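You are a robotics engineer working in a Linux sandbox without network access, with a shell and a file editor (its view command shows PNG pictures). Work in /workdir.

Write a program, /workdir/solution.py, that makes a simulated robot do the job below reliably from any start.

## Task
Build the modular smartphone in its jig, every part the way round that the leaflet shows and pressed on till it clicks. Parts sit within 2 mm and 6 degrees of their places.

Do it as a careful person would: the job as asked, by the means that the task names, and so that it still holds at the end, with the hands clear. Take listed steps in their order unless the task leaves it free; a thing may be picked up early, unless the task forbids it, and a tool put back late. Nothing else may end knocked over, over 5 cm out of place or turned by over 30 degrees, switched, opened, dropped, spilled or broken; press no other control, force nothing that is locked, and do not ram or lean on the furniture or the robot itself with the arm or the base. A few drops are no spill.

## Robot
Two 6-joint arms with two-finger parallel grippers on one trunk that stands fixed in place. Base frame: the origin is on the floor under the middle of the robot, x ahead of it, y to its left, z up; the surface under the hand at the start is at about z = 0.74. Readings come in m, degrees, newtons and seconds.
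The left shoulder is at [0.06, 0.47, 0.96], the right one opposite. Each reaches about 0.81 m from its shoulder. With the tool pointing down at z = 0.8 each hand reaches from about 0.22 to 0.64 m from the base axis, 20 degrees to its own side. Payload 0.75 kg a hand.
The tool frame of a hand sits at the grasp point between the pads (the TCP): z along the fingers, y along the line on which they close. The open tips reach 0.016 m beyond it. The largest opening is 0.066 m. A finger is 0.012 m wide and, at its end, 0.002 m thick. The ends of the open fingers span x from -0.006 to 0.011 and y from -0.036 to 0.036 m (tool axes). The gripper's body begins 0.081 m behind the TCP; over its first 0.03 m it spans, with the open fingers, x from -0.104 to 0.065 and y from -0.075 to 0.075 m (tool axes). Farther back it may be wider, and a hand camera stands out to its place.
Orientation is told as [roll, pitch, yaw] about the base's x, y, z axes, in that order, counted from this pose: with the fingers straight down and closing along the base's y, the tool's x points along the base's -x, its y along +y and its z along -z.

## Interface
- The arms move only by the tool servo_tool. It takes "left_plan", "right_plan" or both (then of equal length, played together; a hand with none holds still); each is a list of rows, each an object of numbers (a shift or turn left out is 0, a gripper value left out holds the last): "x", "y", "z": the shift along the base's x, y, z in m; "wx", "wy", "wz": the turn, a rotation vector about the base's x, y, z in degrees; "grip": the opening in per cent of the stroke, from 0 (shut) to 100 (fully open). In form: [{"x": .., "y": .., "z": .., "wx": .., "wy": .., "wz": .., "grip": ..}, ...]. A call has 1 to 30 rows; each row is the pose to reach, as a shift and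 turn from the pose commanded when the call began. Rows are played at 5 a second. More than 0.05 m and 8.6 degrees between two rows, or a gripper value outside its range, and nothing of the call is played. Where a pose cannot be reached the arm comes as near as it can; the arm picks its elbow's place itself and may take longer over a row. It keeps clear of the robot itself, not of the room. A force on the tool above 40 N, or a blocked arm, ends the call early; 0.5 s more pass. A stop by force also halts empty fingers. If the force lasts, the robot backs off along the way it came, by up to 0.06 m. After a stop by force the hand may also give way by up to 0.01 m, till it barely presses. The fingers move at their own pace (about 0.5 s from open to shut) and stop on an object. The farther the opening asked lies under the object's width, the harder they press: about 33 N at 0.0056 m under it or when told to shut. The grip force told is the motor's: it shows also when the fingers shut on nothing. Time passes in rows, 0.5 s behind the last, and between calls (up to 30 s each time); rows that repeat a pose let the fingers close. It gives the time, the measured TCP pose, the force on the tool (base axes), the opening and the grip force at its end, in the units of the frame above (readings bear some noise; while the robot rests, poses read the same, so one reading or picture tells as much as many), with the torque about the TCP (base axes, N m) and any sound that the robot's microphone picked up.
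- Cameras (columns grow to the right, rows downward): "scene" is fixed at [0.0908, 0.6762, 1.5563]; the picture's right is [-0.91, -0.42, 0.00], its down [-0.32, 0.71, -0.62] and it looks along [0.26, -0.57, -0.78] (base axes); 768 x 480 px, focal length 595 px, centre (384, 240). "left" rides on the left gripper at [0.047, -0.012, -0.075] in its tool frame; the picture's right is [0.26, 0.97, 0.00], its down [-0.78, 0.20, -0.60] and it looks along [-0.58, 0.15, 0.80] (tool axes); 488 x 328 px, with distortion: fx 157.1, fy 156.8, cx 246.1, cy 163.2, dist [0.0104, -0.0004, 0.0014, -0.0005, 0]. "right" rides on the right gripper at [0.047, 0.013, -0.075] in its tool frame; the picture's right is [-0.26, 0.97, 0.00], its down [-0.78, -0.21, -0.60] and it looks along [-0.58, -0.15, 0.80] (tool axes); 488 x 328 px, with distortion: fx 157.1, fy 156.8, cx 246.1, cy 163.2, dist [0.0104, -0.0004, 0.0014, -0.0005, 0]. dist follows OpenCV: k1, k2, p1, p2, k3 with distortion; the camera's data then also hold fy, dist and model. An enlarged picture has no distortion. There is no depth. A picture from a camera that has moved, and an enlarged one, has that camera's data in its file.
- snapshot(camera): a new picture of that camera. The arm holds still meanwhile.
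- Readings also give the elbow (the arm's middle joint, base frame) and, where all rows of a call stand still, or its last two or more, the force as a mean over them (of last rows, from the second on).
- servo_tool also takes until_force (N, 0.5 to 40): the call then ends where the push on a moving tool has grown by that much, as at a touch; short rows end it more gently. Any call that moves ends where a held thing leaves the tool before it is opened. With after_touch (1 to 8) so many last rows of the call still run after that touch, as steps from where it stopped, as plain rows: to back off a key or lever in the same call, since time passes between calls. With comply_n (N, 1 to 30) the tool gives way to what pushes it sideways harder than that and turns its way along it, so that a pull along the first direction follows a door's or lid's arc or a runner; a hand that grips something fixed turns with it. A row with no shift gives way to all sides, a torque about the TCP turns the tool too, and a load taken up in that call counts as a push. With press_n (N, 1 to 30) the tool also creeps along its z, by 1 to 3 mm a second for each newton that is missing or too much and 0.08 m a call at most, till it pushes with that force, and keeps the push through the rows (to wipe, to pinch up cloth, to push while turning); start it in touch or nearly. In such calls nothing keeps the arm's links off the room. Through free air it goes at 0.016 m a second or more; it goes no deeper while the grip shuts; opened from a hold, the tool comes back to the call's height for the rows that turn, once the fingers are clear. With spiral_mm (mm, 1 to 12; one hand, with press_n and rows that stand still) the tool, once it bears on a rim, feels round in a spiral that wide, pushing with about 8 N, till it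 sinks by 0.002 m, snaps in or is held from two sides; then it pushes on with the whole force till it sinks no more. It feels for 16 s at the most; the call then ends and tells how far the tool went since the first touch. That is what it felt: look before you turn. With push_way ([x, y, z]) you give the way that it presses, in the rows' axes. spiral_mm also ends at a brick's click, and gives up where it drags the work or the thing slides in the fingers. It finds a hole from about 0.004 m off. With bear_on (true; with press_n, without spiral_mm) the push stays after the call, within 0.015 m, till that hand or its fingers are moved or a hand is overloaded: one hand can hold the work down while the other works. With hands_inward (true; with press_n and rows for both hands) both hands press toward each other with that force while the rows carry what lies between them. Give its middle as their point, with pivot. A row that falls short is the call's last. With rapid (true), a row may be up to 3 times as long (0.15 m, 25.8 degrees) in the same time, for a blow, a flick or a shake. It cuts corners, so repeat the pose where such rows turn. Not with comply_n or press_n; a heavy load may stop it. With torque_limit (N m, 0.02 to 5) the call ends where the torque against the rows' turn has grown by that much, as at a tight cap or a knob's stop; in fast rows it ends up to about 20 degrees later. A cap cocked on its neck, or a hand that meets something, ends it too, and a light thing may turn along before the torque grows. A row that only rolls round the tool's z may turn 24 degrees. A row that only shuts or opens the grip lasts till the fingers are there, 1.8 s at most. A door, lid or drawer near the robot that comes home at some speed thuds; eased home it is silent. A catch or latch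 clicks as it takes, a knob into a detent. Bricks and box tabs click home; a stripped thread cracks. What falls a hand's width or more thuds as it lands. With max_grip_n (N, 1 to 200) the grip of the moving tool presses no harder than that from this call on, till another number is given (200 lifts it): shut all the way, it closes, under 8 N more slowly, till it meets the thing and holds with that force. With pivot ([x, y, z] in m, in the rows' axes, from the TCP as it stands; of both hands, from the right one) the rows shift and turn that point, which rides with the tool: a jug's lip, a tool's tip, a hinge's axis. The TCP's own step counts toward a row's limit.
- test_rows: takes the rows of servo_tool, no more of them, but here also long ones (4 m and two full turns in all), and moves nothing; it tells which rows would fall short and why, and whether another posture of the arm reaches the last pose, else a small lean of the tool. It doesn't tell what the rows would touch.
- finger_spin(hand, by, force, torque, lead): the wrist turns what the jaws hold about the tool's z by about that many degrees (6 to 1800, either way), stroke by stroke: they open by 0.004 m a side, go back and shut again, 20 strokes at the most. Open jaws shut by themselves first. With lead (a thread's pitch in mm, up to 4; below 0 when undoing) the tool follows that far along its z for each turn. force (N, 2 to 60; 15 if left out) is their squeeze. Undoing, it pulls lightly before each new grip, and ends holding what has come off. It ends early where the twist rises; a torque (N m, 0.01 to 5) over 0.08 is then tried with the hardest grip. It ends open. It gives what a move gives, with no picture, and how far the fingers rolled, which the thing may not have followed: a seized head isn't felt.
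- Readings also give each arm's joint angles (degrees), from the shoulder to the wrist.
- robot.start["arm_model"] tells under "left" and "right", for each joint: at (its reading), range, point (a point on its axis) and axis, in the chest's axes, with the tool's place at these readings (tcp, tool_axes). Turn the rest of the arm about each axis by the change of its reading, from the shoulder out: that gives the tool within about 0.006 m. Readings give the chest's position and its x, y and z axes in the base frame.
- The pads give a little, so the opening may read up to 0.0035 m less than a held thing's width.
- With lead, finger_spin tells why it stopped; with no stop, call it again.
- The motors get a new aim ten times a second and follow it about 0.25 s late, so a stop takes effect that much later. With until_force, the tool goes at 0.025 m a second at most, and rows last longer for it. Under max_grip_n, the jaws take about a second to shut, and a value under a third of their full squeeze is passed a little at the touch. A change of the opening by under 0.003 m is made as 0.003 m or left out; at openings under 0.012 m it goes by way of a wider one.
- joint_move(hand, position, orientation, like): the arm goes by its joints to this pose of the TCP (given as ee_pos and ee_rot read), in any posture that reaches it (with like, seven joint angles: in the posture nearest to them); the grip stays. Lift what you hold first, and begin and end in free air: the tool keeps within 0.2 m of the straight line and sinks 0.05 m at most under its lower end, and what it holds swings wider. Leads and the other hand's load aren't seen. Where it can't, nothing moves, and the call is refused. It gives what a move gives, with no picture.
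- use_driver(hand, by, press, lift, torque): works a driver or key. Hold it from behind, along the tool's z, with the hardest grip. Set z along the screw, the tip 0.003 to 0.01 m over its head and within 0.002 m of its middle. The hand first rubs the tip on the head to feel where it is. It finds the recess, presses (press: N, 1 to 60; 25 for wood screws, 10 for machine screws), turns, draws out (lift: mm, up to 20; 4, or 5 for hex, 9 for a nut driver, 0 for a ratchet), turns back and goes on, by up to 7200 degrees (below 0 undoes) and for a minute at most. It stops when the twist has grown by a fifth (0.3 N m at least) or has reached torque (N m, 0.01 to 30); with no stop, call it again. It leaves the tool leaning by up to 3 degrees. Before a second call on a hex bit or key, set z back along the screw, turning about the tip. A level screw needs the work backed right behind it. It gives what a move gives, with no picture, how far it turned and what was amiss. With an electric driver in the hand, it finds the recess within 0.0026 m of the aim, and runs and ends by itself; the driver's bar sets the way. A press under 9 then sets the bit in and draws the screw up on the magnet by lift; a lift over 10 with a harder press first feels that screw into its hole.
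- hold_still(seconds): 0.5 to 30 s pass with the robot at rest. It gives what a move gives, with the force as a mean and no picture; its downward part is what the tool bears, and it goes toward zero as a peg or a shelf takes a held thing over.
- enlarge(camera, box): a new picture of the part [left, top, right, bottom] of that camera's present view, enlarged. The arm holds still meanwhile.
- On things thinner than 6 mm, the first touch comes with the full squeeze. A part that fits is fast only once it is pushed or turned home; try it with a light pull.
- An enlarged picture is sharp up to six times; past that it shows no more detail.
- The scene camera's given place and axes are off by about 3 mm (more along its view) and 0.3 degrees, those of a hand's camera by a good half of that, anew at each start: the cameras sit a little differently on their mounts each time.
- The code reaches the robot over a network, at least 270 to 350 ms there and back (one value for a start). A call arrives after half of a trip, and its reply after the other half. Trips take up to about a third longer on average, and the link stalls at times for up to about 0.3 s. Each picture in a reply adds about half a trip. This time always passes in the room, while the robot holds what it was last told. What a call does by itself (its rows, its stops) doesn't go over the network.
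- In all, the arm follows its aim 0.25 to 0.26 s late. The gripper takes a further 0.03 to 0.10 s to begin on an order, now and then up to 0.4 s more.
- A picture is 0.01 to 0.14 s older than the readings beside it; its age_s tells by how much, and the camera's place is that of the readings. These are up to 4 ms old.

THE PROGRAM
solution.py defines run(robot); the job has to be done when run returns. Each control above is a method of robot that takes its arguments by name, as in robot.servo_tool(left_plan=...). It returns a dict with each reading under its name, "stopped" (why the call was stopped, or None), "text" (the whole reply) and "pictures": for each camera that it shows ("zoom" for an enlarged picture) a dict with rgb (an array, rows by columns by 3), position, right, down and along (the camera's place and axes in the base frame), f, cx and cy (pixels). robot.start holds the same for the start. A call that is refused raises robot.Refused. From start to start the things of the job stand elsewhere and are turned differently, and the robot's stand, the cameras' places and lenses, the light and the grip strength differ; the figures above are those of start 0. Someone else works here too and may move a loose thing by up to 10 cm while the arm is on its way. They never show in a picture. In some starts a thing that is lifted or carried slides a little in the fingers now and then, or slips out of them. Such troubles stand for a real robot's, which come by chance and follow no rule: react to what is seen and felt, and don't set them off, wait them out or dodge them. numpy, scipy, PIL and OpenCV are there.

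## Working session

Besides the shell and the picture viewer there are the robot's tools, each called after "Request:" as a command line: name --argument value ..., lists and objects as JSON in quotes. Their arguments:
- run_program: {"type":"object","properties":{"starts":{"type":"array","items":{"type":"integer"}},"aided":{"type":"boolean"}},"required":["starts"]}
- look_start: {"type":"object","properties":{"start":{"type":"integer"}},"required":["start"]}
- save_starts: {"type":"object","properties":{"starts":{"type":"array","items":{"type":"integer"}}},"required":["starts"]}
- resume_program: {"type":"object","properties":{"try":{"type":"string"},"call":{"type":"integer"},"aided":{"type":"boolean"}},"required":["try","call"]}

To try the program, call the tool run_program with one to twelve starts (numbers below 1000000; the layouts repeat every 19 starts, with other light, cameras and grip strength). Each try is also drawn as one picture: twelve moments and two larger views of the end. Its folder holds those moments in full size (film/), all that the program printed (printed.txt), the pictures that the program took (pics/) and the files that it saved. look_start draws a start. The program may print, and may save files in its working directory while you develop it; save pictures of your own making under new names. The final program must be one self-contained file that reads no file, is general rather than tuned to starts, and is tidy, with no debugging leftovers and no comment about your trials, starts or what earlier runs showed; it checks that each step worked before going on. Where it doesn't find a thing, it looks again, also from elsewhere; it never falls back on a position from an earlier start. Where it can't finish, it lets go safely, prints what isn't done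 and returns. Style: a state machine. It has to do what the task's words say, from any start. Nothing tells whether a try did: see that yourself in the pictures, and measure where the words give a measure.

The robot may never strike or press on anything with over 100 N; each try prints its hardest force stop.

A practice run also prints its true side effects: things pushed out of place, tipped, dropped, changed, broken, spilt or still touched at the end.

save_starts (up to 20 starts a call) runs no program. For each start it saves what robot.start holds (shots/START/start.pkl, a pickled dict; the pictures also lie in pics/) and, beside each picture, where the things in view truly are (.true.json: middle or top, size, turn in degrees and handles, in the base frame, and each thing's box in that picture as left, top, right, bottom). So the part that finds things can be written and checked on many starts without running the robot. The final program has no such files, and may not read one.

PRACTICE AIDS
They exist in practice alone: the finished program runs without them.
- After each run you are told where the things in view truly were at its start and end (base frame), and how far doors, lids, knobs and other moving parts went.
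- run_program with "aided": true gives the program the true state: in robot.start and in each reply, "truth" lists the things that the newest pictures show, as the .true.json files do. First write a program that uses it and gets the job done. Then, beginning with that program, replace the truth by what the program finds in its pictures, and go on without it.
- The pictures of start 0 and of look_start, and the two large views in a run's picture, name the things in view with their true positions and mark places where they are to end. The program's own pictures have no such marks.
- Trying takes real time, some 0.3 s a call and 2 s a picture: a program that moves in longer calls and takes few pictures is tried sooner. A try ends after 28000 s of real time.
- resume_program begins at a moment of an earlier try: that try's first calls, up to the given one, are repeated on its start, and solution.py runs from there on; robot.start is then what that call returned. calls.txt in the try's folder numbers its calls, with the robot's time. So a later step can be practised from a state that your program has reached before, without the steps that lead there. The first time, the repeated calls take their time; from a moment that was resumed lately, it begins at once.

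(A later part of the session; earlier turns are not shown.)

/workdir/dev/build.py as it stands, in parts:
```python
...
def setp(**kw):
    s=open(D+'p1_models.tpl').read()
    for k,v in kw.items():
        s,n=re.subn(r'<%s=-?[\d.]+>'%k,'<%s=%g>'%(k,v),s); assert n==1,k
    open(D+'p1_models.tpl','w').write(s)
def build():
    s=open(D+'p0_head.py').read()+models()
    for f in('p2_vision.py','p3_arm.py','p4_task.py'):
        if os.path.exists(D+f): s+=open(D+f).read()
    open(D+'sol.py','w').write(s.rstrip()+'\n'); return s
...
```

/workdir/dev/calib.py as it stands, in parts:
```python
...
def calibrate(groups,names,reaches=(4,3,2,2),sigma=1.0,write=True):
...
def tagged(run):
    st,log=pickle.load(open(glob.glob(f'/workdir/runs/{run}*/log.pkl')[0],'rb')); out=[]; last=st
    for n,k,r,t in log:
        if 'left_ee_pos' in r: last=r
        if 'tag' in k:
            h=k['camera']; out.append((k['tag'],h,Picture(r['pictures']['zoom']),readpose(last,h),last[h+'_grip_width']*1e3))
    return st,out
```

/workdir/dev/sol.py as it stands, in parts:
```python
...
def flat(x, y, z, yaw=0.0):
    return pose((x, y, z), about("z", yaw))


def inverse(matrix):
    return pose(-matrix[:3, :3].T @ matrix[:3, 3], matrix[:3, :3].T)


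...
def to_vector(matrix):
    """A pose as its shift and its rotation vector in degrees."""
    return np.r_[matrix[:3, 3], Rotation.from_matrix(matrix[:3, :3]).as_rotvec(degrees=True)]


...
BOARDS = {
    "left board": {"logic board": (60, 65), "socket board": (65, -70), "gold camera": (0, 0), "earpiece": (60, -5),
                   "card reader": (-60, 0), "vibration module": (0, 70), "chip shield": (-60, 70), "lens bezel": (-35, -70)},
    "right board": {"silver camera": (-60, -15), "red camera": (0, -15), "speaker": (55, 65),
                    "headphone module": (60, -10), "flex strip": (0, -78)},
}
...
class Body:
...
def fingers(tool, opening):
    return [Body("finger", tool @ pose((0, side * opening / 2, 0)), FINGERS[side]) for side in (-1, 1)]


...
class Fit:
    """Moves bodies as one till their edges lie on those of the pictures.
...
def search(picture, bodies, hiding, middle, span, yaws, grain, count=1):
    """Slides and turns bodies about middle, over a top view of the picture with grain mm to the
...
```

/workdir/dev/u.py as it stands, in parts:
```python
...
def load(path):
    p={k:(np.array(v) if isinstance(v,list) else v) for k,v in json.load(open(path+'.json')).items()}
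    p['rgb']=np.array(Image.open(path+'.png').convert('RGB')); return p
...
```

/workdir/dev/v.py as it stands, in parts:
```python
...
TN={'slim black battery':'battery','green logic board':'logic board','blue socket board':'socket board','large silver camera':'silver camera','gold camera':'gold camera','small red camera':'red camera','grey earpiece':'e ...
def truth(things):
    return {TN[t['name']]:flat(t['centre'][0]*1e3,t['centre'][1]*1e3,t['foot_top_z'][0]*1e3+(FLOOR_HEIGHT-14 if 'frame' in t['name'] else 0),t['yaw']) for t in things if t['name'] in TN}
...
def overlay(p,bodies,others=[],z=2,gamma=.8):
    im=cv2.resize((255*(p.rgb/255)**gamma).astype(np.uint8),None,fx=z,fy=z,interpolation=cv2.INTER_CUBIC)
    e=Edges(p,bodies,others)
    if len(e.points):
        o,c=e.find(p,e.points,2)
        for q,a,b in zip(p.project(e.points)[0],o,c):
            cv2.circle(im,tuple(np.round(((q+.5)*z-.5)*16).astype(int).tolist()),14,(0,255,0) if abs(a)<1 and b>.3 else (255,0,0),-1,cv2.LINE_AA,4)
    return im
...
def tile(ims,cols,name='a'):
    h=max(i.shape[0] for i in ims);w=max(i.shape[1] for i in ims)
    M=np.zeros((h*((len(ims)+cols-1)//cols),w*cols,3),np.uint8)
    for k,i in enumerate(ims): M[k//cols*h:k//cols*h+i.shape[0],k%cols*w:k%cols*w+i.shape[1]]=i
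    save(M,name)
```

```bash
cd /workdir; cat dev/build.py dev/v.py dev/calib.py dev/x.py; cat solution.py
```

```text
import re,os,sys
D='/workdir/dev/'
def params(): return {m[1]:float(m[2]) for m in re.finditer(r'<(\w+)=(-?[\d.]+)>',open(D+'p1_models.tpl').read())}
def models(P=None,exact=False):
    P=P or params()
    return re.sub(r'<([a-z]\w+)(=-?[\d.]+)?>',lambda m:repr(float(P[m[1]])) if exact else '%g'%P[m[1]],open(D+'p1_models.tpl').read())
def setp(**kw):
    s=open(D+'p1_models.tpl').read()
    for k,v in kw.items():
        s,n=re.subn(r'<%s=-?[\d.]+>'%k,'<%s=%g>'%(k,v),s); assert n==1,k
    open(D+'p1_models.tpl','w').write(s)
def build():
    s=open(D+'p0_head.py').read()+models()
    for f in('p2_vision.py','p3_arm.py','p4_task.py'):
        if os.path.exists(D+f): s+=open(D+f).read()
    open(D+'sol.py','w').write(s.rstrip()+'\n'); return s
if __name__=='__main__': build()
import sys; sys.path.insert(0,'/workdir/dev')
import build; build.build()
from sol import *
import pickle,glob,json,time
from u import load,save
np.set_printoptions(precision=2,suppress=True,linewidth=200)
TN={'slim black battery':'battery','green logic board':'logic board','blue socket board':'socket board','large silver camera':'silver camera','gold camera':'gold camera','small red camera':'red camera','grey earpiece':'earpiece','black speaker box':'speaker','white card reader':'card reader','purple headphone module':'headphone module','copper vibration module':'vibration module','chip shield':'chip shield','amber flex strip':'flex strip','orange back shell':'back shell','black lens bezel':'lens bezel','smartphone frame':'jig'}
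def truth(things):
    return {TN[t['name']]:flat(t['centre'][0]*1e3,t['centre'][1]*1e3,t['foot_top_z'][0]*1e3+(FLOOR_HEIGHT-14 if 'frame' in t['name'] else 0),t['yaw']) for t in things if t['name'] in TN}
def readpose(r,h): return pose(1e3*np.array(r[h+'_ee_pos']),Rotation.from_euler('xyz',r[h+'_ee_rot'],degrees=True).as_matrix()@np.diag([-1.,1,-1]))
def overlay(p,bodies,others=[],z=2,gamma=.8):
    im=cv2.resize((255*(p.rgb/255)**gamma).astype(np.uint8),None,fx=z,fy=z,interpolation=cv2.INTER_CUBIC)
    e=Edges(p,bodies,others)
    if len(e.points):
        o,c=e.find(p,e.points,2)
        for q,a,b in zip(p.project(e.points)[0],o,c):
            cv2.circle(im,tuple(np.round(((q+.5)*z-.5)*16).astype(int).tolist()),14,(0,255,0) if abs(a)<1 and b>.3 else (255,0,0),-1,cv2.LINE_AA,4)
    return im
def render(p,bodies):
    W,H=p.size; uv=np.dstack(np.meshgrid(np.arange(W),np.arange(H))).reshape(-1,2).astype(float)
    return Cast(p,uv,bodies).colour.reshape(H,W,3)
def tile(ims,cols,name='a'):
    h=max(i.shape[0] for i in ims);w=max(i.shape[1] for i in ims)
    M=np.zeros((h*((len(ims)+cols-1)//cols),w*cols,3),np.uint8)
    for k,i in enumerate(ims): M[k//cols*h:k//cols*h+i.shape[0],k%cols*w:k%cols*w+i.shape[1]]=i
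    save(M,name)
"""joint fit of template parameters. group = dict(views=[(picture,[(shape,pose)],others)], frame, doubt, M)"""
from v import *
import sol
def shapes(P):
    ns={}; exec(open('/workdir/dev/p0_head.py').read()+build.models(P,True),ns)
    S=dict(ns['SHAPES']); S['f-1']=ns['FINGERS'][-1]; S['f1']=ns['FINGERS'][1]; return S
def ends(solids):
    ss=[s for s in solids if not s.vague]
    return np.vstack([s.corners[s.edges[:,0]] for s in ss]),np.vstack([s.corners[s.edges[:,1]] for s in ss])
def calibrate(groups,names,reaches=(4,3,2,2),sigma=1.0,write=True):
    P=build.params(); P0=dict(P)
    for reach in reaches:
        S=shapes(P); E0={k:ends(v) for k,v in S.items()}; dE=[]
        for n in names:
            S2=shapes({**P,n:P[n]+.01}); dE.append({k:[(a-b)/.01 for a,b in zip(ends(v),E0[k])] for k,v in S2.items()})
        N=len(names); H=np.eye(N)/sigma**2; g=np.array([P0[n]-P[n] for n in names])/sigma**2; sc=[]
        for G in groups:
            mk=lambda:[(p,[Body(k,G['M']@T,S[k]) for k,T in bs],ot) for p,bs,ot in G['views']]
            fit=Fit(mk(),G['M']@G['frame'],G['doubt'],(reach,)); G['M']=fit.motion@G['M']; sc.append(fit.score); G['score']=fit.score
            A=[];B=[];r=[];w=[]
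            for p,bodies,ot in mk():
                e=Edges(p,bodies,ot)
                if not len(e.points): continue
                o,c=e.find(p,e.points,reach); gw=e.slopes(p,e.points,np.eye(4))[:,:3]
                J=np.zeros((len(o),N))
                for j in range(N):
                    a,b=[np.vstack([dE[j][b.name][i]@b.pose[:3,:3].T for b in bodies]) for i in(0,1)]
                    J[:,j]=np.sum(gw*(a[e.edge]*(1-e.share[:,None])+b[e.edge]*e.share[:,None]),1)
                A.append(e.slopes(p,e.points,G['M']@G['frame']));B.append(J);r.append(o);w.append(c/(1+(o/(.6*reach))**2)**2)
            A,B,r,w=np.vstack(A),np.vstack(B),np.concatenate(r),np.concatenate(w)
            Haa=A.T@(w[:,None]*A)+np.diag(1/np.array(G['doubt'],float)**2);Hab=A.T@(w[:,None]*B);K=np.linalg.solve(Haa,Hab)
            H+=B.T@(w[:,None]*B)-Hab.T@K; g+=B.T@(w*r)-K.T@(A.T@(w*r))
        d=np.linalg.solve(H,g)
        for n,x in zip(names,d): P[n]+=x
        print('reach',reach,'score %.3f min %.3f'%(np.mean(sc),np.min(sc)))
    sd=np.sqrt(np.diag(np.linalg.inv(H)))
    print(', '.join('%s %g>%.2f(%.2f)'%(n,P0[n],P[n],s) for n,s in zip(names,sd)))
    if write: build.setp(**{n:round(P[n],2) for n in names})
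    return shapes(P)
CAMS={'left':pose((47.09,-11.61,-75.3),Rotation.from_matrix([[0.25608,-0.77672,-0.57544],[0.96665,0.20483,0.1537],[-0.00152,-0.59561,0.80327]]).as_matrix())}
def tagged(run):
    st,log=pickle.load(open(glob.glob(f'/workdir/runs/{run}*/log.pkl')[0],'rb')); out=[]; last=st
    for n,k,r,t in log:
        if 'left_ee_pos' in r: last=r
        if 'tag' in k:
            h=k['camera']; out.append((k['tag'],h,Picture(r['pictures']['zoom']),readpose(last,h),last[h+'_grip_width']*1e3))
    return st,out
import numpy as np, pickle, time
from scipy.spatial.transform import Rotation as Rot
R0=np.diag([-1.,1,-1])
def rot(rpy): return Rot.from_euler('xyz',rpy,degrees=True).as_matrix()@R0
class X:
    def __init__(s,robot):
        s.r=robot; s.last=robot.start; s.log=[]
    def pose(s,h): return np.array(s.last[h+'_ee_pos']),rot(s.last[h+'_ee_rot'])
    def call(s,name,**k):
        t=time.time(); r=getattr(s.r,name)(**k)
        s.log.append((name,k,r,time.time()-t))
        if 'left_ee_pos' in r: s.last=r
        return r
    def rel(s,h,d,w=(0,0,0),grip=None,step=.04,hold=0,**k):
        d=np.array(d,float);w=np.array(w,float)
        n=int(max(1,np.ceil(np.linalg.norm(d)/step),np.ceil(np.linalg.norm(w)/8)))
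        rows=[]
        for i in list(range(1,n+1))+[n]*hold:
            a=i/n; row=dict(zip(['x','y','z','wx','wy','wz'],map(float,[*(d*a),*(w*a)])))
            if grip is not None: row['grip']=grip
            rows.append(row)
        return s.call('servo_tool',**{h+'_plan':rows},**k)
    def go(s,h,p,rpy,**k):
        q,R=s.pose(h)
        return s.rel(h,np.array(p)-q,Rot.from_matrix(rot(rpy)@R.T).as_rotvec(degrees=True),**k)
    def zoom(s,cam,u,v,z):
        W,H=(768,480) if cam=='scene' else (488,328)
        u=float(np.clip(u,W/2/z+.01,W-W/2/z-.01)); v=float(np.clip(v,H/2/z+.01,H-H/2/z-.01))
        return s.call('enlarge',camera=cam,box=[u-W/2/z,v-H/2/z,u+W/2/z,v+H/2/z])['pictures']['zoom']
    def show(s,h,tag=''):
        r=s.last
        print(tag,r['time'],r[h+'_ee_pos'],r[h+'_ee_rot'],'F',r[h+'_wrist_force'],'g',r[h+'_grip_width'],r[h+'_grasp_force'],r['stopped'])
    def save(s): pickle.dump((s.r.start,s.log),open('log.pkl','wb'))
def proj(p,P):
    d=np.array(P)-p['position']
    return p['cx']+p['f']*(d@p['right'])/(d@p['along']),p['cy']+p['f']*(d@p['down'])/(d@p['along'])
SH={'left':np.array([.06,.47,.96]),'right':np.array([.06,-.47,.96])}
L1,L2,L3=.3059,.3,.1997
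def Rz(a): c,s=np.cos(a),np.sin(a); return np.array([[c,-s,0],[s,c,0],[0,0,1]])
def Ry(a): c,s=np.cos(a),np.sin(a); return np.array([[c,0,s],[0,1,0],[-s,0,c]])
def fk(h,q):
    """q radians: azimuth, upper arm from vertical, elbow bend, roll, pitch, twist"""
    A=Rz(q[0])@Ry(q[1]); B=A@Ry(q[2]); R=B@Rz(q[3])@Ry(q[4])@Rz(q[5])
    return SH[h]+L1*A[:,2]+L2*B[:,2]+L3*R[:,2],R
def ik(h,p,R):
    w=p-L3*R[:,2]-SH[h]; d=np.linalg.norm(w)
    q0=np.arctan2(w[1],w[0]); q2=np.arccos(np.clip((d*d-L1*L1-L2*L2)/(2*L1*L2),-1,1))
    q1=np.arctan2(np.hypot(w[0],w[1]),w[2])-np.arctan2(L2*np.sin(q2),L1+L2*np.cos(q2))
    M=(Rz(q0)@Ry(q1+q2)).T@R
    return np.array([q0,q1,q2,np.arctan2(M[1,2],M[0,2]),np.arccos(M[2,2]),np.arctan2(M[2,1],-M[2,0])])
import sys; sys.path.insert(0,'/workdir/dev')
from x import *
def run(robot):
    x=X(robot)
    try: body(x,robot)
    finally: x.save()
def body(x,robot):
    T={t['name']:t for t in robot.start['truth']}
    J=np.array([0.423,0.14,0.757])
    x.go('right',[0.3,-0.45,1.0],[0,0,0])
    def pic(tag,z=2.5,u=246,v=110):
        x.zoom(h,u,v,z); x.log[-1][1]['tag']=tag
    for h,names in (('left',['green logic board','blue socket board','gold camera','grey earpiece','white card reader','copper vibration module','chip shield','black lens bezel','orange back shell']),('right',['large silver camera','small red camera','black speaker box','purple headphone module','amber flex strip','slim black battery'])):
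        x.go(h,np.array(T[names[0]]['centre'])+[0,0,.15],[0,0,0])
        for n in names:
            for yaw in (0,90 if h=='left' else -90):
                x.go(h,np.array(T[n]['centre'])+[0,0,.05 if 'shell' in n else .035],[0,0,yaw+(T[n]['yaw']+90)]); x.call('hold_still',seconds=1)
                pic(n,2 if 'shell' in n else 2.5 if 'flex' in n or 'batt' in n else 4.5,v=116); pic(n,1.3)
        x.go(h,[.33,.41 if h=='left' else -.05,.86],[0,0,0])
        for g in (100,70,40,20,8,0):
            x.rel(h,[0,0,0],grip=g,hold=3); x.show(h); pic('finger',3,v=140)
        x.rel(h,[0,0,0],grip=100,hold=3)
        x.go(h,[.25,.7 if h=='left' else -.7,1],[0,0,0])
    sc=x.call('snapshot',camera='scene')['pictures']['scene']
    for n in ['gold camera','small red camera','orange back shell','slim black battery']:
        x.zoom('scene',*proj(sc,T[n]['centre']),3 if 'camera' in n else 6)
    x.zoom('scene',*proj(sc,J),5)
```

```bash
cd /workdir; cat tmp/c1.py tmp/c2.py dev/u.py tmp/mo.py; ls runs/007_start3/pics | head -8; ls runs/007_start3/pics | wc -l; python -c "
import pickle
st,log=pickle.load(open('runs/007_start3/log.pkl','rb'))
for t in st['truth']: print(t)
print(st.keys())
"
```

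```text
import sys; sys.path.insert(0,'dev')
from calib import *
st,V=tagged('007')
groups=[]
for h in('left','right'):
    views=[]
    for tag,hh,p,tool,w in V:
        if tag=='finger' and hh==h and w>1:
            views.append((p.moved(inverse(tool)@p.pose),[('f%d'%s,pose((0,s*w/2,0))) for s in(-1,1)],[]))
    print(views[0][0].pose)
    G=dict(views=views,frame=pose((0,0,16)),doubt=[3,3,3,.2,.2,.2],M=np.eye(4))
    G['M']=Fit([(p,[Body(k,T,FINGERS[int(k[1:])]) for k,T in bs],[]) for p,bs,_ in views],G['frame'],G['doubt'],(16,10,6)).motion
    groups.append(G)
S=calibrate(groups,'tipw fi0 fo0 fb1 ff1 fi1 fo1 ff2'.split(),(8,8,6,4,3,2,2),sigma=3)
ims=[]
for G in groups:
    print(to_vector(inverse(G['frame'])@G['M']@G['frame']))
    for p,bs,_ in G['views'][::2]: ims.append(overlay(p,[Body(k,G['M']@T,S[k]) for k,T in bs],z=1.05,gamma=.55))
tile(ims,3)
import sys; sys.path.insert(0,'dev')
from calib import *
L=sorted(glob.glob('runs/006_start3/pics/*zoom.png'))
jig=Body('jig',flat(423,140,757,-90)); groups=[]
for f in [L[0]]+L[-15:-1]+['runs/005_start14/pics/0%s_zoom.png'%k for k in('15','20','24')]:
    if 'start14' in f: jig=Body('jig',flat(473,90,757,-90))
    p=Picture(load(f[:-4])); tool=p.pose@inverse(CAMS['left']); F=fingers(tool,62)
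    (s,m),=search(p,[jig],F,jig.pose[:3,3],20,np.arange(-9,10,3),1.0)
    M=Fit([(p,[jig.moved(m@jig.pose)],F)],jig.pose,[10,10,10,5,5,5],(12,6,3,2)).motion@m
    groups.append(dict(views=[(p,[('jig',jig.pose)],F)],frame=jig.pose,doubt=[10,10,10,5,5,5],M=M))
for f in ['runs/005_start14/pics/005_zoom','runs/005_start14/pics/006_zoom','runs/003_start16/pics/007_zoom','runs/007_start3/pics/'+sorted(glob.glob('runs/007_start3/pics/*zoom.png'))[-1][-12:-4]]:
    jig=Body('jig',flat(*{'t14':(473,90),'t16':(473,240),'rt3':(423,140)}[f.split('/')[1][-3:]],757,-90)); p=Picture(load(f))
    (s,m),=search(p,[jig],[],jig.pose[:3,3],20,[0],1.0); print(s,to_vector(m))
    if s>.2: groups.append(dict(views=[(p,[('jig',jig.pose)],[])],frame=jig.pose,doubt=[5,5,5,.3,.3,.3],M=m))
names='play wall wallh padw padin padf floorh jigz rimz jigl jigw nestl nestw rimw flol flow frr flor jigr'.split()+[f'p{k}{a}' for k in '123456789a' for a in 'xy']
S=calibrate(groups,names,(5,4,3,2,2))
tile([overlay(G['views'][0][0],[Body('jig',G['M']@G['frame'],S['jig'])],G['views'][0][2],z=1.6 if i<18 else 1) for i,G in enumerate(groups) if i in(1,6,11,20)],2,'b')
import numpy as np, cv2, json, pickle
from PIL import Image
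def load(path):
    p={k:(np.array(v) if isinstance(v,list) else v) for k,v in json.load(open(path+'.json')).items()}
    p['rgb']=np.array(Image.open(path+'.png').convert('RGB')); return p
def projs(p,P):
    d=P-p['position']; z=d@p['along']
    return np.stack([p['cx']+p['f']*(d@p['right'])/z-.5,p['cy']+p['f']*(d@p['down'])/z-.5],-1)
def rect(p,c,yaw,w,h,res):
    """top view, part x right, part y up; w,h,res in mm"""
    xs=(np.arange(int(w/res))+.5)*res-w/2; ys=h/2-(np.arange(int(h/res))+.5)*res
    Xg,Yg=np.meshgrid(xs,ys); a=np.radians(yaw)
    P=np.stack([c[0]+(np.cos(a)*Xg-np.sin(a)*Yg)/1e3,c[1]+(np.sin(a)*Xg+np.cos(a)*Yg)/1e3,np.full_like(Xg,c[2])],-1)
    uv=projs(p,P).astype(np.float32)
    return cv2.remap(p['rgb'],uv[...,0],uv[...,1],cv2.INTER_CUBIC)
def grid(im,w,h,res,step=10,tick=1):
    im=im.copy()
    for x in range(-int(w/2/tick)*tick,int(w/2)+1,tick):
        u=int((x+w/2)/res); L=im.shape[0] if x%step==0 else 6
        im[:L,u:u+1]=im[:L,u:u+1]*.6+np.array([0,255,255])*.4
        if x%step==0: cv2.putText(im,str(x),(u+2,18),0,.45,(255,0,255),1)
    for y in range(-int(h/2/tick)*tick,int(h/2)+1,tick):
        v=int((h/2-y)/res); L=im.shape[1] if y%step==0 else 6
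        im[v:v+1,:L]=im[v:v+1,:L]*.6+np.array([0,255,255])*.4
        if y%step==0: cv2.putText(im,str(y),(8,v-2),0,.45,(255,0,255),1)
    return im
def save(im,n): Image.fromarray(np.uint8(im)).save('/workdir/tmp/'+n+'.png')
import sys, numpy as np
from PIL import Image, ImageDraw
# usage: mo.py out cols width files...
out,cols,w=sys.argv[1],int(sys.argv[2]),int(sys.argv[3])
fs=sys.argv[4:]
ims=[Image.open(f).convert('RGB') for f in fs]
h=max(int(i.height*w/i.width) for i in ims)
rows=(len(ims)+cols-1)//cols
M=Image.new('RGB',(cols*w,rows*h))
for k,(i,f) in enumerate(zip(ims,fs)):
    i=i.resize((w,int(i.height*w/i.width)),Image.LANCZOS)
    ImageDraw.Draw(i).text((3,3),f.split('/')[-1][:-4],fill=(255,0,255))
    M.paste(i,((k%cols)*w,(k//cols)*h))
M.save(out)
000_left.json
000_left.png
000_right.json
000_right.png
000_scene.json
000_scene.png
006_zoom.json
006_zoom.png
162
{'name': 'slim black battery', 'centre': [0.3, -0.275, 0.743], 'size': [0.056, 0.06, 0.006], 'yaw': -71.0, 'tilt': 0, 'foot_top_z': [0.74, 0.745]}
{'name': 'green logic board', 'centre': [0.445, 0.375, 0.754], 'size': [0.024, 0.04, 0.005], 'yaw': -75.0, 'tilt': 0, 'foot_top_z': [0.752, 0.757]}
{'name': 'blue socket board', 'centre': [0.316, 0.336, 0.755], 'size': [0.015, 0.028, 0.006], 'yaw': -75.0, 'tilt': 0, 'foot_top_z': [0.752, 0.758]}
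{'name': 'large silver camera', 'centre': [0.319, -0.009, 0.755], 'size': [0.015, 0.015, 0.007], 'yaw': -86.0, 'tilt': 0, 'foot_top_z': [0.752, 0.759]}
{'name': 'gold camera', 'centre': [0.366, 0.416, 0.755], 'size': [0.012, 0.012, 0.006], 'yaw': -75.0, 'tilt': 0, 'foot_top_z': [0.752, 0.758]}
{'name': 'small red camera', 'centre': [0.323, -0.069, 0.755], 'size': [0.009, 0.009, 0.006], 'yaw': -86.0, 'tilt': 0, 'foot_top_z': [0.752, 0.758]}
{'name': 'grey earpiece', 'centre': [0.377, 0.357, 0.754], 'size': [0.008, 0.016, 0.005], 'yaw': -75.0, 'tilt': 0, 'foot_top_z': [0.752, 0.757]}
{'name': 'black speaker box', 'centre': [0.407, -0.118, 0.755], 'size': [0.018, 0.028, 0.006], 'yaw': -86.0, 'tilt': 0, 'foot_top_z': [0.752, 0.757]}
{'name': 'white card reader', 'centre': [0.351, 0.474, 0.754], 'size': [0.018, 0.02, 0.004], 'yaw': -75.0, 'tilt': 0, 'foot_top_z': [0.752, 0.756]}
{'name': 'purple headphone module', 'centre': [0.333, -0.129, 0.755], 'size': [0.014, 0.008, 0.006], 'yaw': -86.0, 'tilt': 0, 'foot_top_z': [0.752, 0.757]}
{'name': 'copper vibration module', 'centre': [0.434, 0.434, 0.754], 'size': [0.011, 0.011, 0.004], 'yaw': -75.0, 'tilt': 0, 'foot_top_z': [0.752, 0.756]}
{'name': 'chip shield', 'centre': [0.419, 0.492, 0.754], 'size': [0.018, 0.022, 0.004], 'yaw': -75.0, 'tilt': 0, 'foot_top_z': [0.752, 0.756]}
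{'name': 'amber flex strip', 'centre': [0.261, -0.074, 0.755], 'size': [0.107, 0.007, 0.006], 'yaw': -86.0, 'tilt': 0, 'foot_top_z': [0.752, 0.758]}
{'name': 'orange back shell', 'centre': [0.3, 0.146, 0.751], 'size': [0.152, 0.072, 0.022], 'yaw': -73.0, 'tilt': 0, 'foot_top_z': [0.74, 0.762]}
{'name': 'black lens bezel', 'centre': [0.29, 0.432, 0.754], 'size': [0.04, 0.02, 0.004], 'yaw': -75.0, 'tilt': 0, 'foot_top_z': [0.752, 0.756]}
{'name': 'smartphone frame', 'centre': [0.423, 0.14, 0.757], 'size': [0.152, 0.072, 0.006], 'yaw': -90.0, 'tilt': 0, 'foot_top_z': [0.754, 0.76]}
dict_keys(['stopped', 'text', 'time', 'left_ee_pos', 'left_ee_rot', 'left_wrist_force', 'left_wrist_torque', 'left_grip_width', 'left_grasp_force', 'left_joint angles', 'left_elbow', 'right_ee_pos', 'right_ee_rot', 'right_wrist_force', 'right_wrist_torque', 'right_grip_width', 'right_grasp_force', 'right_joint angles', 'right_elbow', 'chest position', 'chest axes', 'truth', 'pictures', 'arm_model'])
```

View /workdir/start0/pics/000_scene.png

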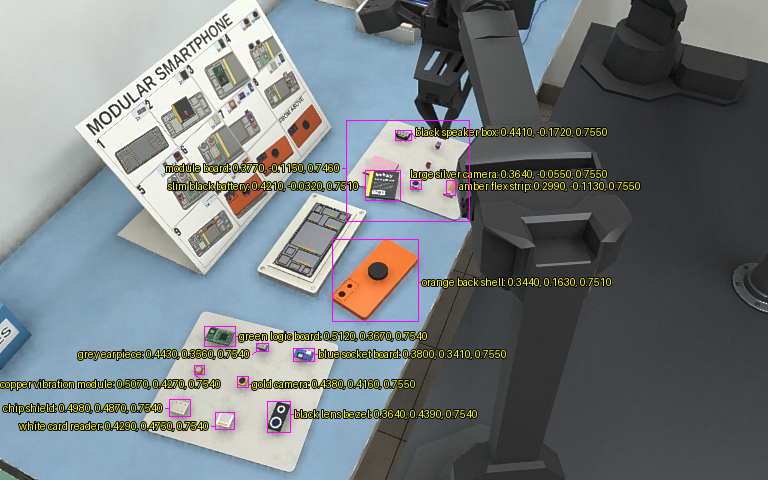

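```bash
cd /workdir; python - <<'E'
import sys; sys.path.insert(0,'dev')
import build
build.setp(p1x=-45,p1y=-10,p2x=-62,p2y=22,p3x=-42,p3y=22,p4x=-66.5,p4y=-1,p5x=-66,p5y=-23,p6x=63,p6y=-24,p7x=62.5,p7y=24,p8x=63.5,p8y=0,p9x=42,p9y=20.5,pax=42,pay=-17)
E
cat > tmp/c3.py <<'E'
import sys; sys.path.insert(0,'dev')
from calib import *
st,V=tagged('007')
T=truth(st['truth'])
ims=[]
for tag,h,p,tool,w in V:
    if tag in TN and p.f>300:
        ims.append(cv2.resize((255*(p.rgb/255)**.7).astype(np.uint8),None,fx=.8,fy=.8,interpolation=cv2.INTER_AREA))
print(len(ims))
tile(ims[:16],4,'a'); tile(ims[16:],4,'b')
E
python tmp/c3.py
```

```text
30
```

View /workdir/tmp/a.png

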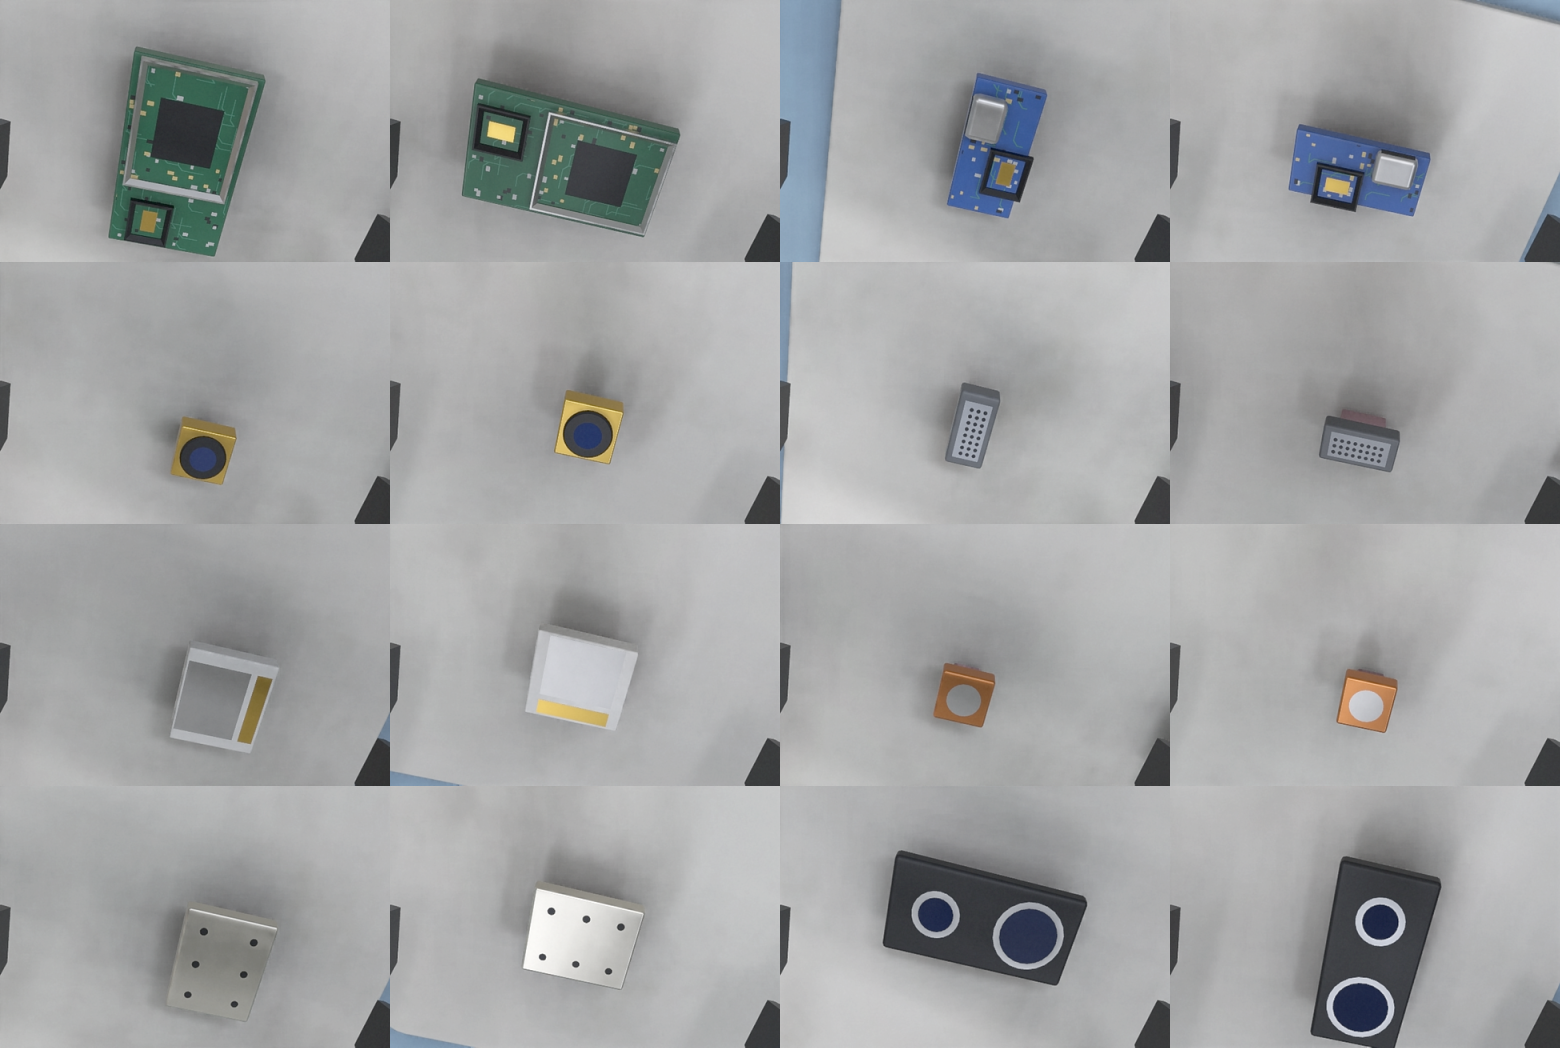

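View /workdir/tmp/b.png

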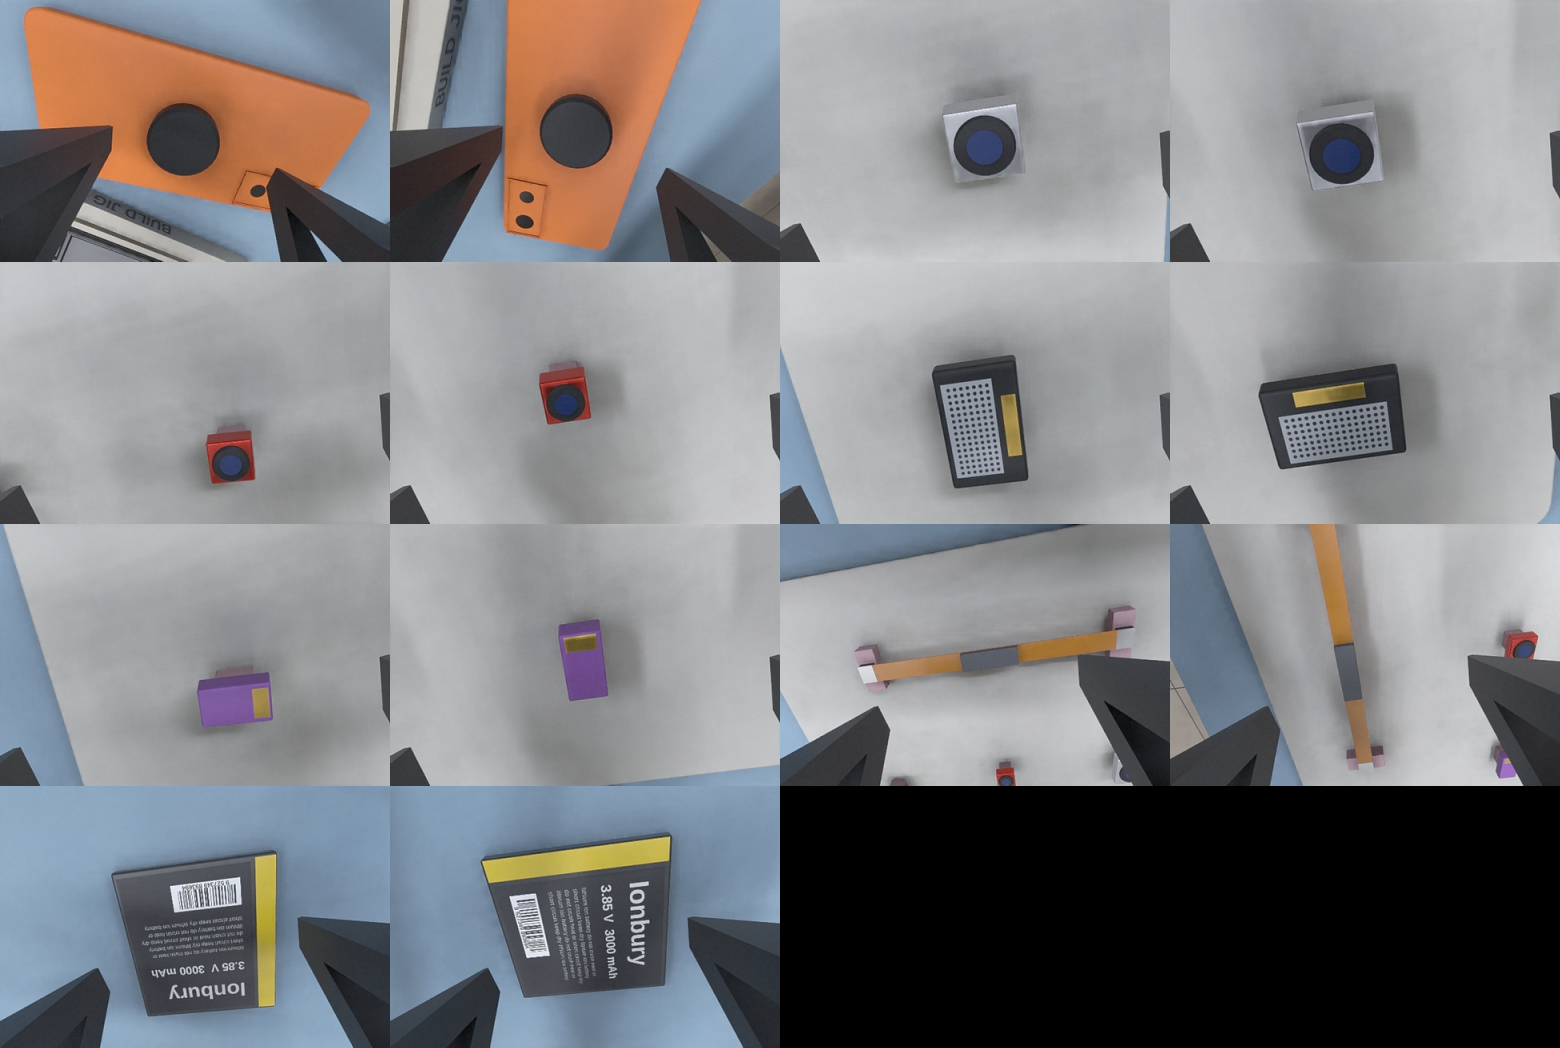

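```bash
cd /workdir; cat > tmp/c4.py <<'E'
import sys; sys.path.insert(0,'dev')
from calib import *
st,V=tagged('007')
T=truth(st['truth'])
def boardpose(name,T):
    A=np.array([[*xy] for p,xy in BOARDS[name].items() if p in T],float); B=np.array([T[p][:2,3] for p in BOARDS[name] if p in T])
    a,b=A-A.mean(0),B-B.mean(0); yaw=np.degrees(np.arctan2(np.sum(a[:,0]*b[:,1]-a[:,1]*b[:,0]),np.sum(a*b)))
    M=flat(0,0,740,yaw); M[:2,3]=B.mean(0)-M[:2,:2]@A.mean(0); print(name,yaw,(A@M[:2,:2].T+M[:2,3]-B).T); return M
BP={n:boardpose(n,T) for n in BOARDS}
groups=[]
V=[v for v in V if v[0] in TN]
for (tag,h,p,tool,w),(_,_,p2,_,_) in zip(V[::2],V[1::2]):
    n=TN[tag]; F=fingers(tool,w-3)
    b=[k for k in BOARDS if n in BOARDS[k]]
    if b: b=b[0]; bs=[(b,BP[b])]+[(k,BP[b]@flat(x,y,12)) for k,(x,y) in BOARDS[b].items()]; own=dict(bs)[n]
    else: own=T[n]; bs=[(n,own)]
    (s,m),=search(p,[Body(n,own)],F,own[:3,3],20,np.arange(-12,13,3),.4 if b else 1)
    f=Fit([(p,[Body(n,m@own)],F)],m@own,[5,5,3,2,2,5],(10,6,3)); m=f.motion@m
    f2=Fit([(q,[Body(k,m@t) for k,t in bs],F) for q in(p,p2)],m@own,[8,8,8,5,5,5],(12,8,5,3)); m=f2.motion@m
    print(n,'%.2f %.2f %.2f'%(s,f.score,f2.score),to_vector(inverse(own)@m@own))
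    groups.append(dict(views=[(q,bs,F) for q in(p,p2)],frame=own,doubt=[8,8,8,5,5,5],M=m,name=n))
pickle.dump(groups,open('tmp/groups.pkl','wb'))
ims=[overlay(G['views'][0][0],[Body(k,G['M']@t) for k,t in G['views'][0][1]],G['views'][0][2],z=.8) for G in groups]
tile(ims[:16],4,'a'); tile(ims[16:],4,'b')
E
time python tmp/c4.py
```

```text
left board -75.12753436934909 [[-0.24 -0.43  0.54  0.11  0.14  0.19 -0.21 -0.1 ]
 [-0.11 -0.59  0.2  -0.07  0.19  0.17  0.16  0.06]]
right board -85.72357419096414 [[-0.08  0.39  0.27 -0.15 -0.43]
 [-0.33 -0.16 -0.04  0.38  0.14]]
logic board 0.71 0.76 0.82 [-2.43 -0.62 -1.12 -3.03 -0.59  1.89]
logic board 0.66 0.66 0.70 [-3.26  0.1  -1.73 -2.8  -0.48  1.89]
socket board 0.80 0.73 0.83 [-2.65 -0.21 -0.65 -2.93  0.19  2.09]
socket board 0.81 0.66 0.75 [-4.84  0.53 -1.59 -2.58  0.71  2.24]
gold camera 0.81 0.80 0.88 [-1.58 -1.41 -0.97 -2.94 -0.65  2.02]
gold camera 0.81 0.76 0.79 [-2.5   0.11 -0.98 -2.56 -0.49  2.19]
earpiece 0.70 0.76 0.85 [-2.18 -0.59 -0.54 -3.06 -0.2   1.99]
earpiece 0.74 0.76 0.75 [-3.95  0.15 -1.   -2.55  0.05  2.1 ]
card reader 0.75 0.99 0.87 [-0.14 -1.15 -0.85 -2.73 -0.68  2.07]
card reader 0.53 0.98 0.85 [-1.47 -0.3  -0.85 -2.4  -0.95  2.23]
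vibration module 0.77 0.80 0.78 [-1.07 -1.44 -0.84 -2.93 -1.11  1.94]
vibration module 0.88 0.68 0.78 [-2.48 -0.55 -1.19 -2.63 -0.87  2.02]
chip shield 0.41 0.74 0.79 [-0.09 -0.92 -1.15 -2.85 -1.4   2.02]
chip shield 0.67 0.87 0.85 [-1.69 -0.59 -1.27 -2.58 -1.15  2.13]
lens bezel 0.93 0.96 0.90 [-0.43 -0.87 -0.53 -2.83 -0.59  2.14]
lens bezel 0.86 0.96 0.97 [-2.64 -0.09 -1.   -2.46 -0.13  2.19]
back shell 0.68 0.90 0.92 [-5.73  0.72 -0.72 -3.09  1.17  2.17]
back shell 0.68 0.96 0.97 [-6.58  1.38 -0.59 -2.21  1.5   2.16]
silver camera 0.64 0.77 0.87 [-7.7  -0.72  0.44 -0.93  3.21 -6.37]
silver camera 0.64 0.83 0.86 [-3.43 -2.29 -0.2  -1.2   3.09 -6.42]
red camera 0.91 0.83 0.86 [-6.1  -0.15 -0.17 -0.54  2.78 -6.81]
red camera 0.86 0.81 0.83 [-3.29 -1.72  0.19 -0.55  3.25 -6.74]
speaker 0.78 0.75 0.84 [-6.81  0.75 -0.26 -0.2   2.99 -6.68]
speaker 0.75 0.61 0.78 [-3.5  -0.69 -0.14 -0.14  3.35 -6.58]
headphone module 0.81 0.93 0.96 [-6.    0.96 -0.02  0.    2.78 -6.96]
headphone module 0.79 0.96 0.90 [-2.81 -1.45  0.24 -0.31  3.02 -7.04]
flex strip 0.61 0.84 0.84 [-7.67 -0.52 -0.44 -0.53  2.64 -6.98]
flex strip 0.64 0.90 0.87 [-4.2  -2.9   0.18 -0.99  3.2  -6.88]
battery 0.89 0.84 0.88 [-4.91  2.99 -1.43 -0.02  2.84 -7.39]
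battery 0.87 0.90 0.90 [-1.62  1.21 -1.33  1.45  3.06 -7.43]
real	0m8.209s
user	0m8.962s
sys	0m0.497s
```

```bash
cd /workdir; cat > tmp/c5.py <<'E'
import sys; sys.path.insert(0,'dev')
from calib import *
groups=pickle.load(open('tmp/groups.pkl','rb'))
names='''sockx socky sockh sockpad bath bandx bandl bandw barx bary barl barw logh chipx chipy chipl chiph shx shy shfh lsx lsy silh sill silg silt golh goll golg golt earh earl earw redh redl redg redt shih shid shix shiy vibh vibd heah heax heal soch usbx usby usbl usbw usbh ssx ssy carh carx carl cplx cpll cplw speh spex spel grix gril griw flexw flexz stil stih plul pluw plux pluh sheh sher knox knod knob knot hol1 hol2 bezh bezr bez1 bez2 bez3 bez4 boardh boardr pinkx pinky pinkl pinkw'''.split()
S=calibrate(groups,names,(6,5,4,3,2,2),sigma=1.5,write=False)
ims=[overlay(G['views'][0][0],[Body(k,G['M']@t,S[k]) for k,t in G['views'][0][1]],G['views'][0][2],z=.8) for G in groups]
tile(ims[:16],4,'a'); tile(ims[16:],4,'b')
E
time python tmp/c5.py
```

```text
reach 6 score 0.849 min 0.722
reach 5 score 0.907 min 0.746
reach 4 score 0.919 min 0.789
reach 3 score 0.921 min 0.802
reach 2 score 0.920 min 0.808
reach 2 score 0.918 min 0.804
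sockx 6.6>6.02(0.02), socky 7>7.06(0.02), sockh 1.6>1.45(0.05), sockpad 0.3>0.16(0.06), bath 5.4>5.61(0.26), bandx -24.5>-24.56(0.07), bandl 6.5>6.88(0.03), bandw 59>58.97(0.13), barx -4>-3.84(0.07), bary -18>-19.37(0.05), barl 24>24.30(0.10), barw 9>9.27(0.06), logh 3>3.03(0.06), chipx 0>0.01(0.02), chipy -7>-7.02(0.03), chipl 12>12.05(0.03), chiph 0.3>0.14(0.06), shx 0>0.00(0.01), shy -7>-6.97(0.02), shfh 1.6>1.59(0.04), lsx 4.5>3.97(0.02), lsy 14>13.84(0.02), silh 6>5.26(0.12), sill 12.4>12.64(0.03), silg 7.2>7.32(0.04), silt 6.8>6.03(0.11), golh 5.4>4.85(0.07), goll 10>10.00(0.04), golg 5.8>5.96(0.06), golt 6.2>5.75(0.07), earh 5>4.33(0.07), earl 5.4>5.56(0.04), earw 12>12.59(0.06), redh 5>4.26(0.08), redl 7.4>7.50(0.04), redg 4.3>4.39(0.05), redt 5.8>5.39(0.08), shih 4>3.66(0.08), shid 1.4>1.52(0.04), shix 5>5.03(0.03), shiy 7>7.02(0.03), vibh 4.2>4.01(0.07), vibd 7>7.30(0.05), heah 5.4>5.00(0.07), heax -5>-4.99(0.03), heal 6>6.13(0.07), soch 3>2.84(0.07), usbx 3.5>3.55(0.03), usby -7>-6.97(0.03), usbl 7>6.71(0.05), usbw 8.6>7.98(0.05), usbh 6>5.34(0.10), ssx -3.5>-3.49(0.02), ssy 4>3.79(0.02), carh 4>4.07(0.08), carx -7>-6.77(0.03), carl 15>15.01(0.08), cplx 2>1.23(0.67), cpll 12.6>12.98(1.34), cplw 15>15.00(1.50), speh 5.4>4.62(0.07), spex -7>-6.51(0.03), spel 14>14.23(0.09), grix 2>2.17(0.02), gril 11>11.15(0.03), griw 22>22.21(0.05), flexw 7>7.21(0.03), flexz 3>2.29(0.09), stil 22>22.03(0.11), stih 6>5.18(0.10), plul 6.6>5.96(0.22), pluw 7>7.13(0.13), plux 50.2>50.53(0.11), pluh 3.8>2.78(0.16), sheh 11>11.15(0.31), sher 7>6.91(0.21), knox 6>6.06(0.13), knod 34>34.15(0.11), knob 17>15.20(0.43), knot 22>21.01(0.35), hol1 12>11.61(0.29), hol2 9>8.56(0.23), bezh 3.6>3.73(0.06), bezr 1>1.02(0.12), bez1 15>15.11(0.03), bez2 10>10.10(0.03), bez3 12.4>12.32(0.03), bez4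 7.4>7.39(0.04), boardh 4>4.24(0.05), boardr 8>7.73(0.16), pinkx -45>-45.25(0.07), pinky 65>64.98(0.34), pinkl 50>49.97(0.15), pinkw 54>54.11(0.67)
real	0m28.850s
user	0m35.836s
sys	0m0.514s
```

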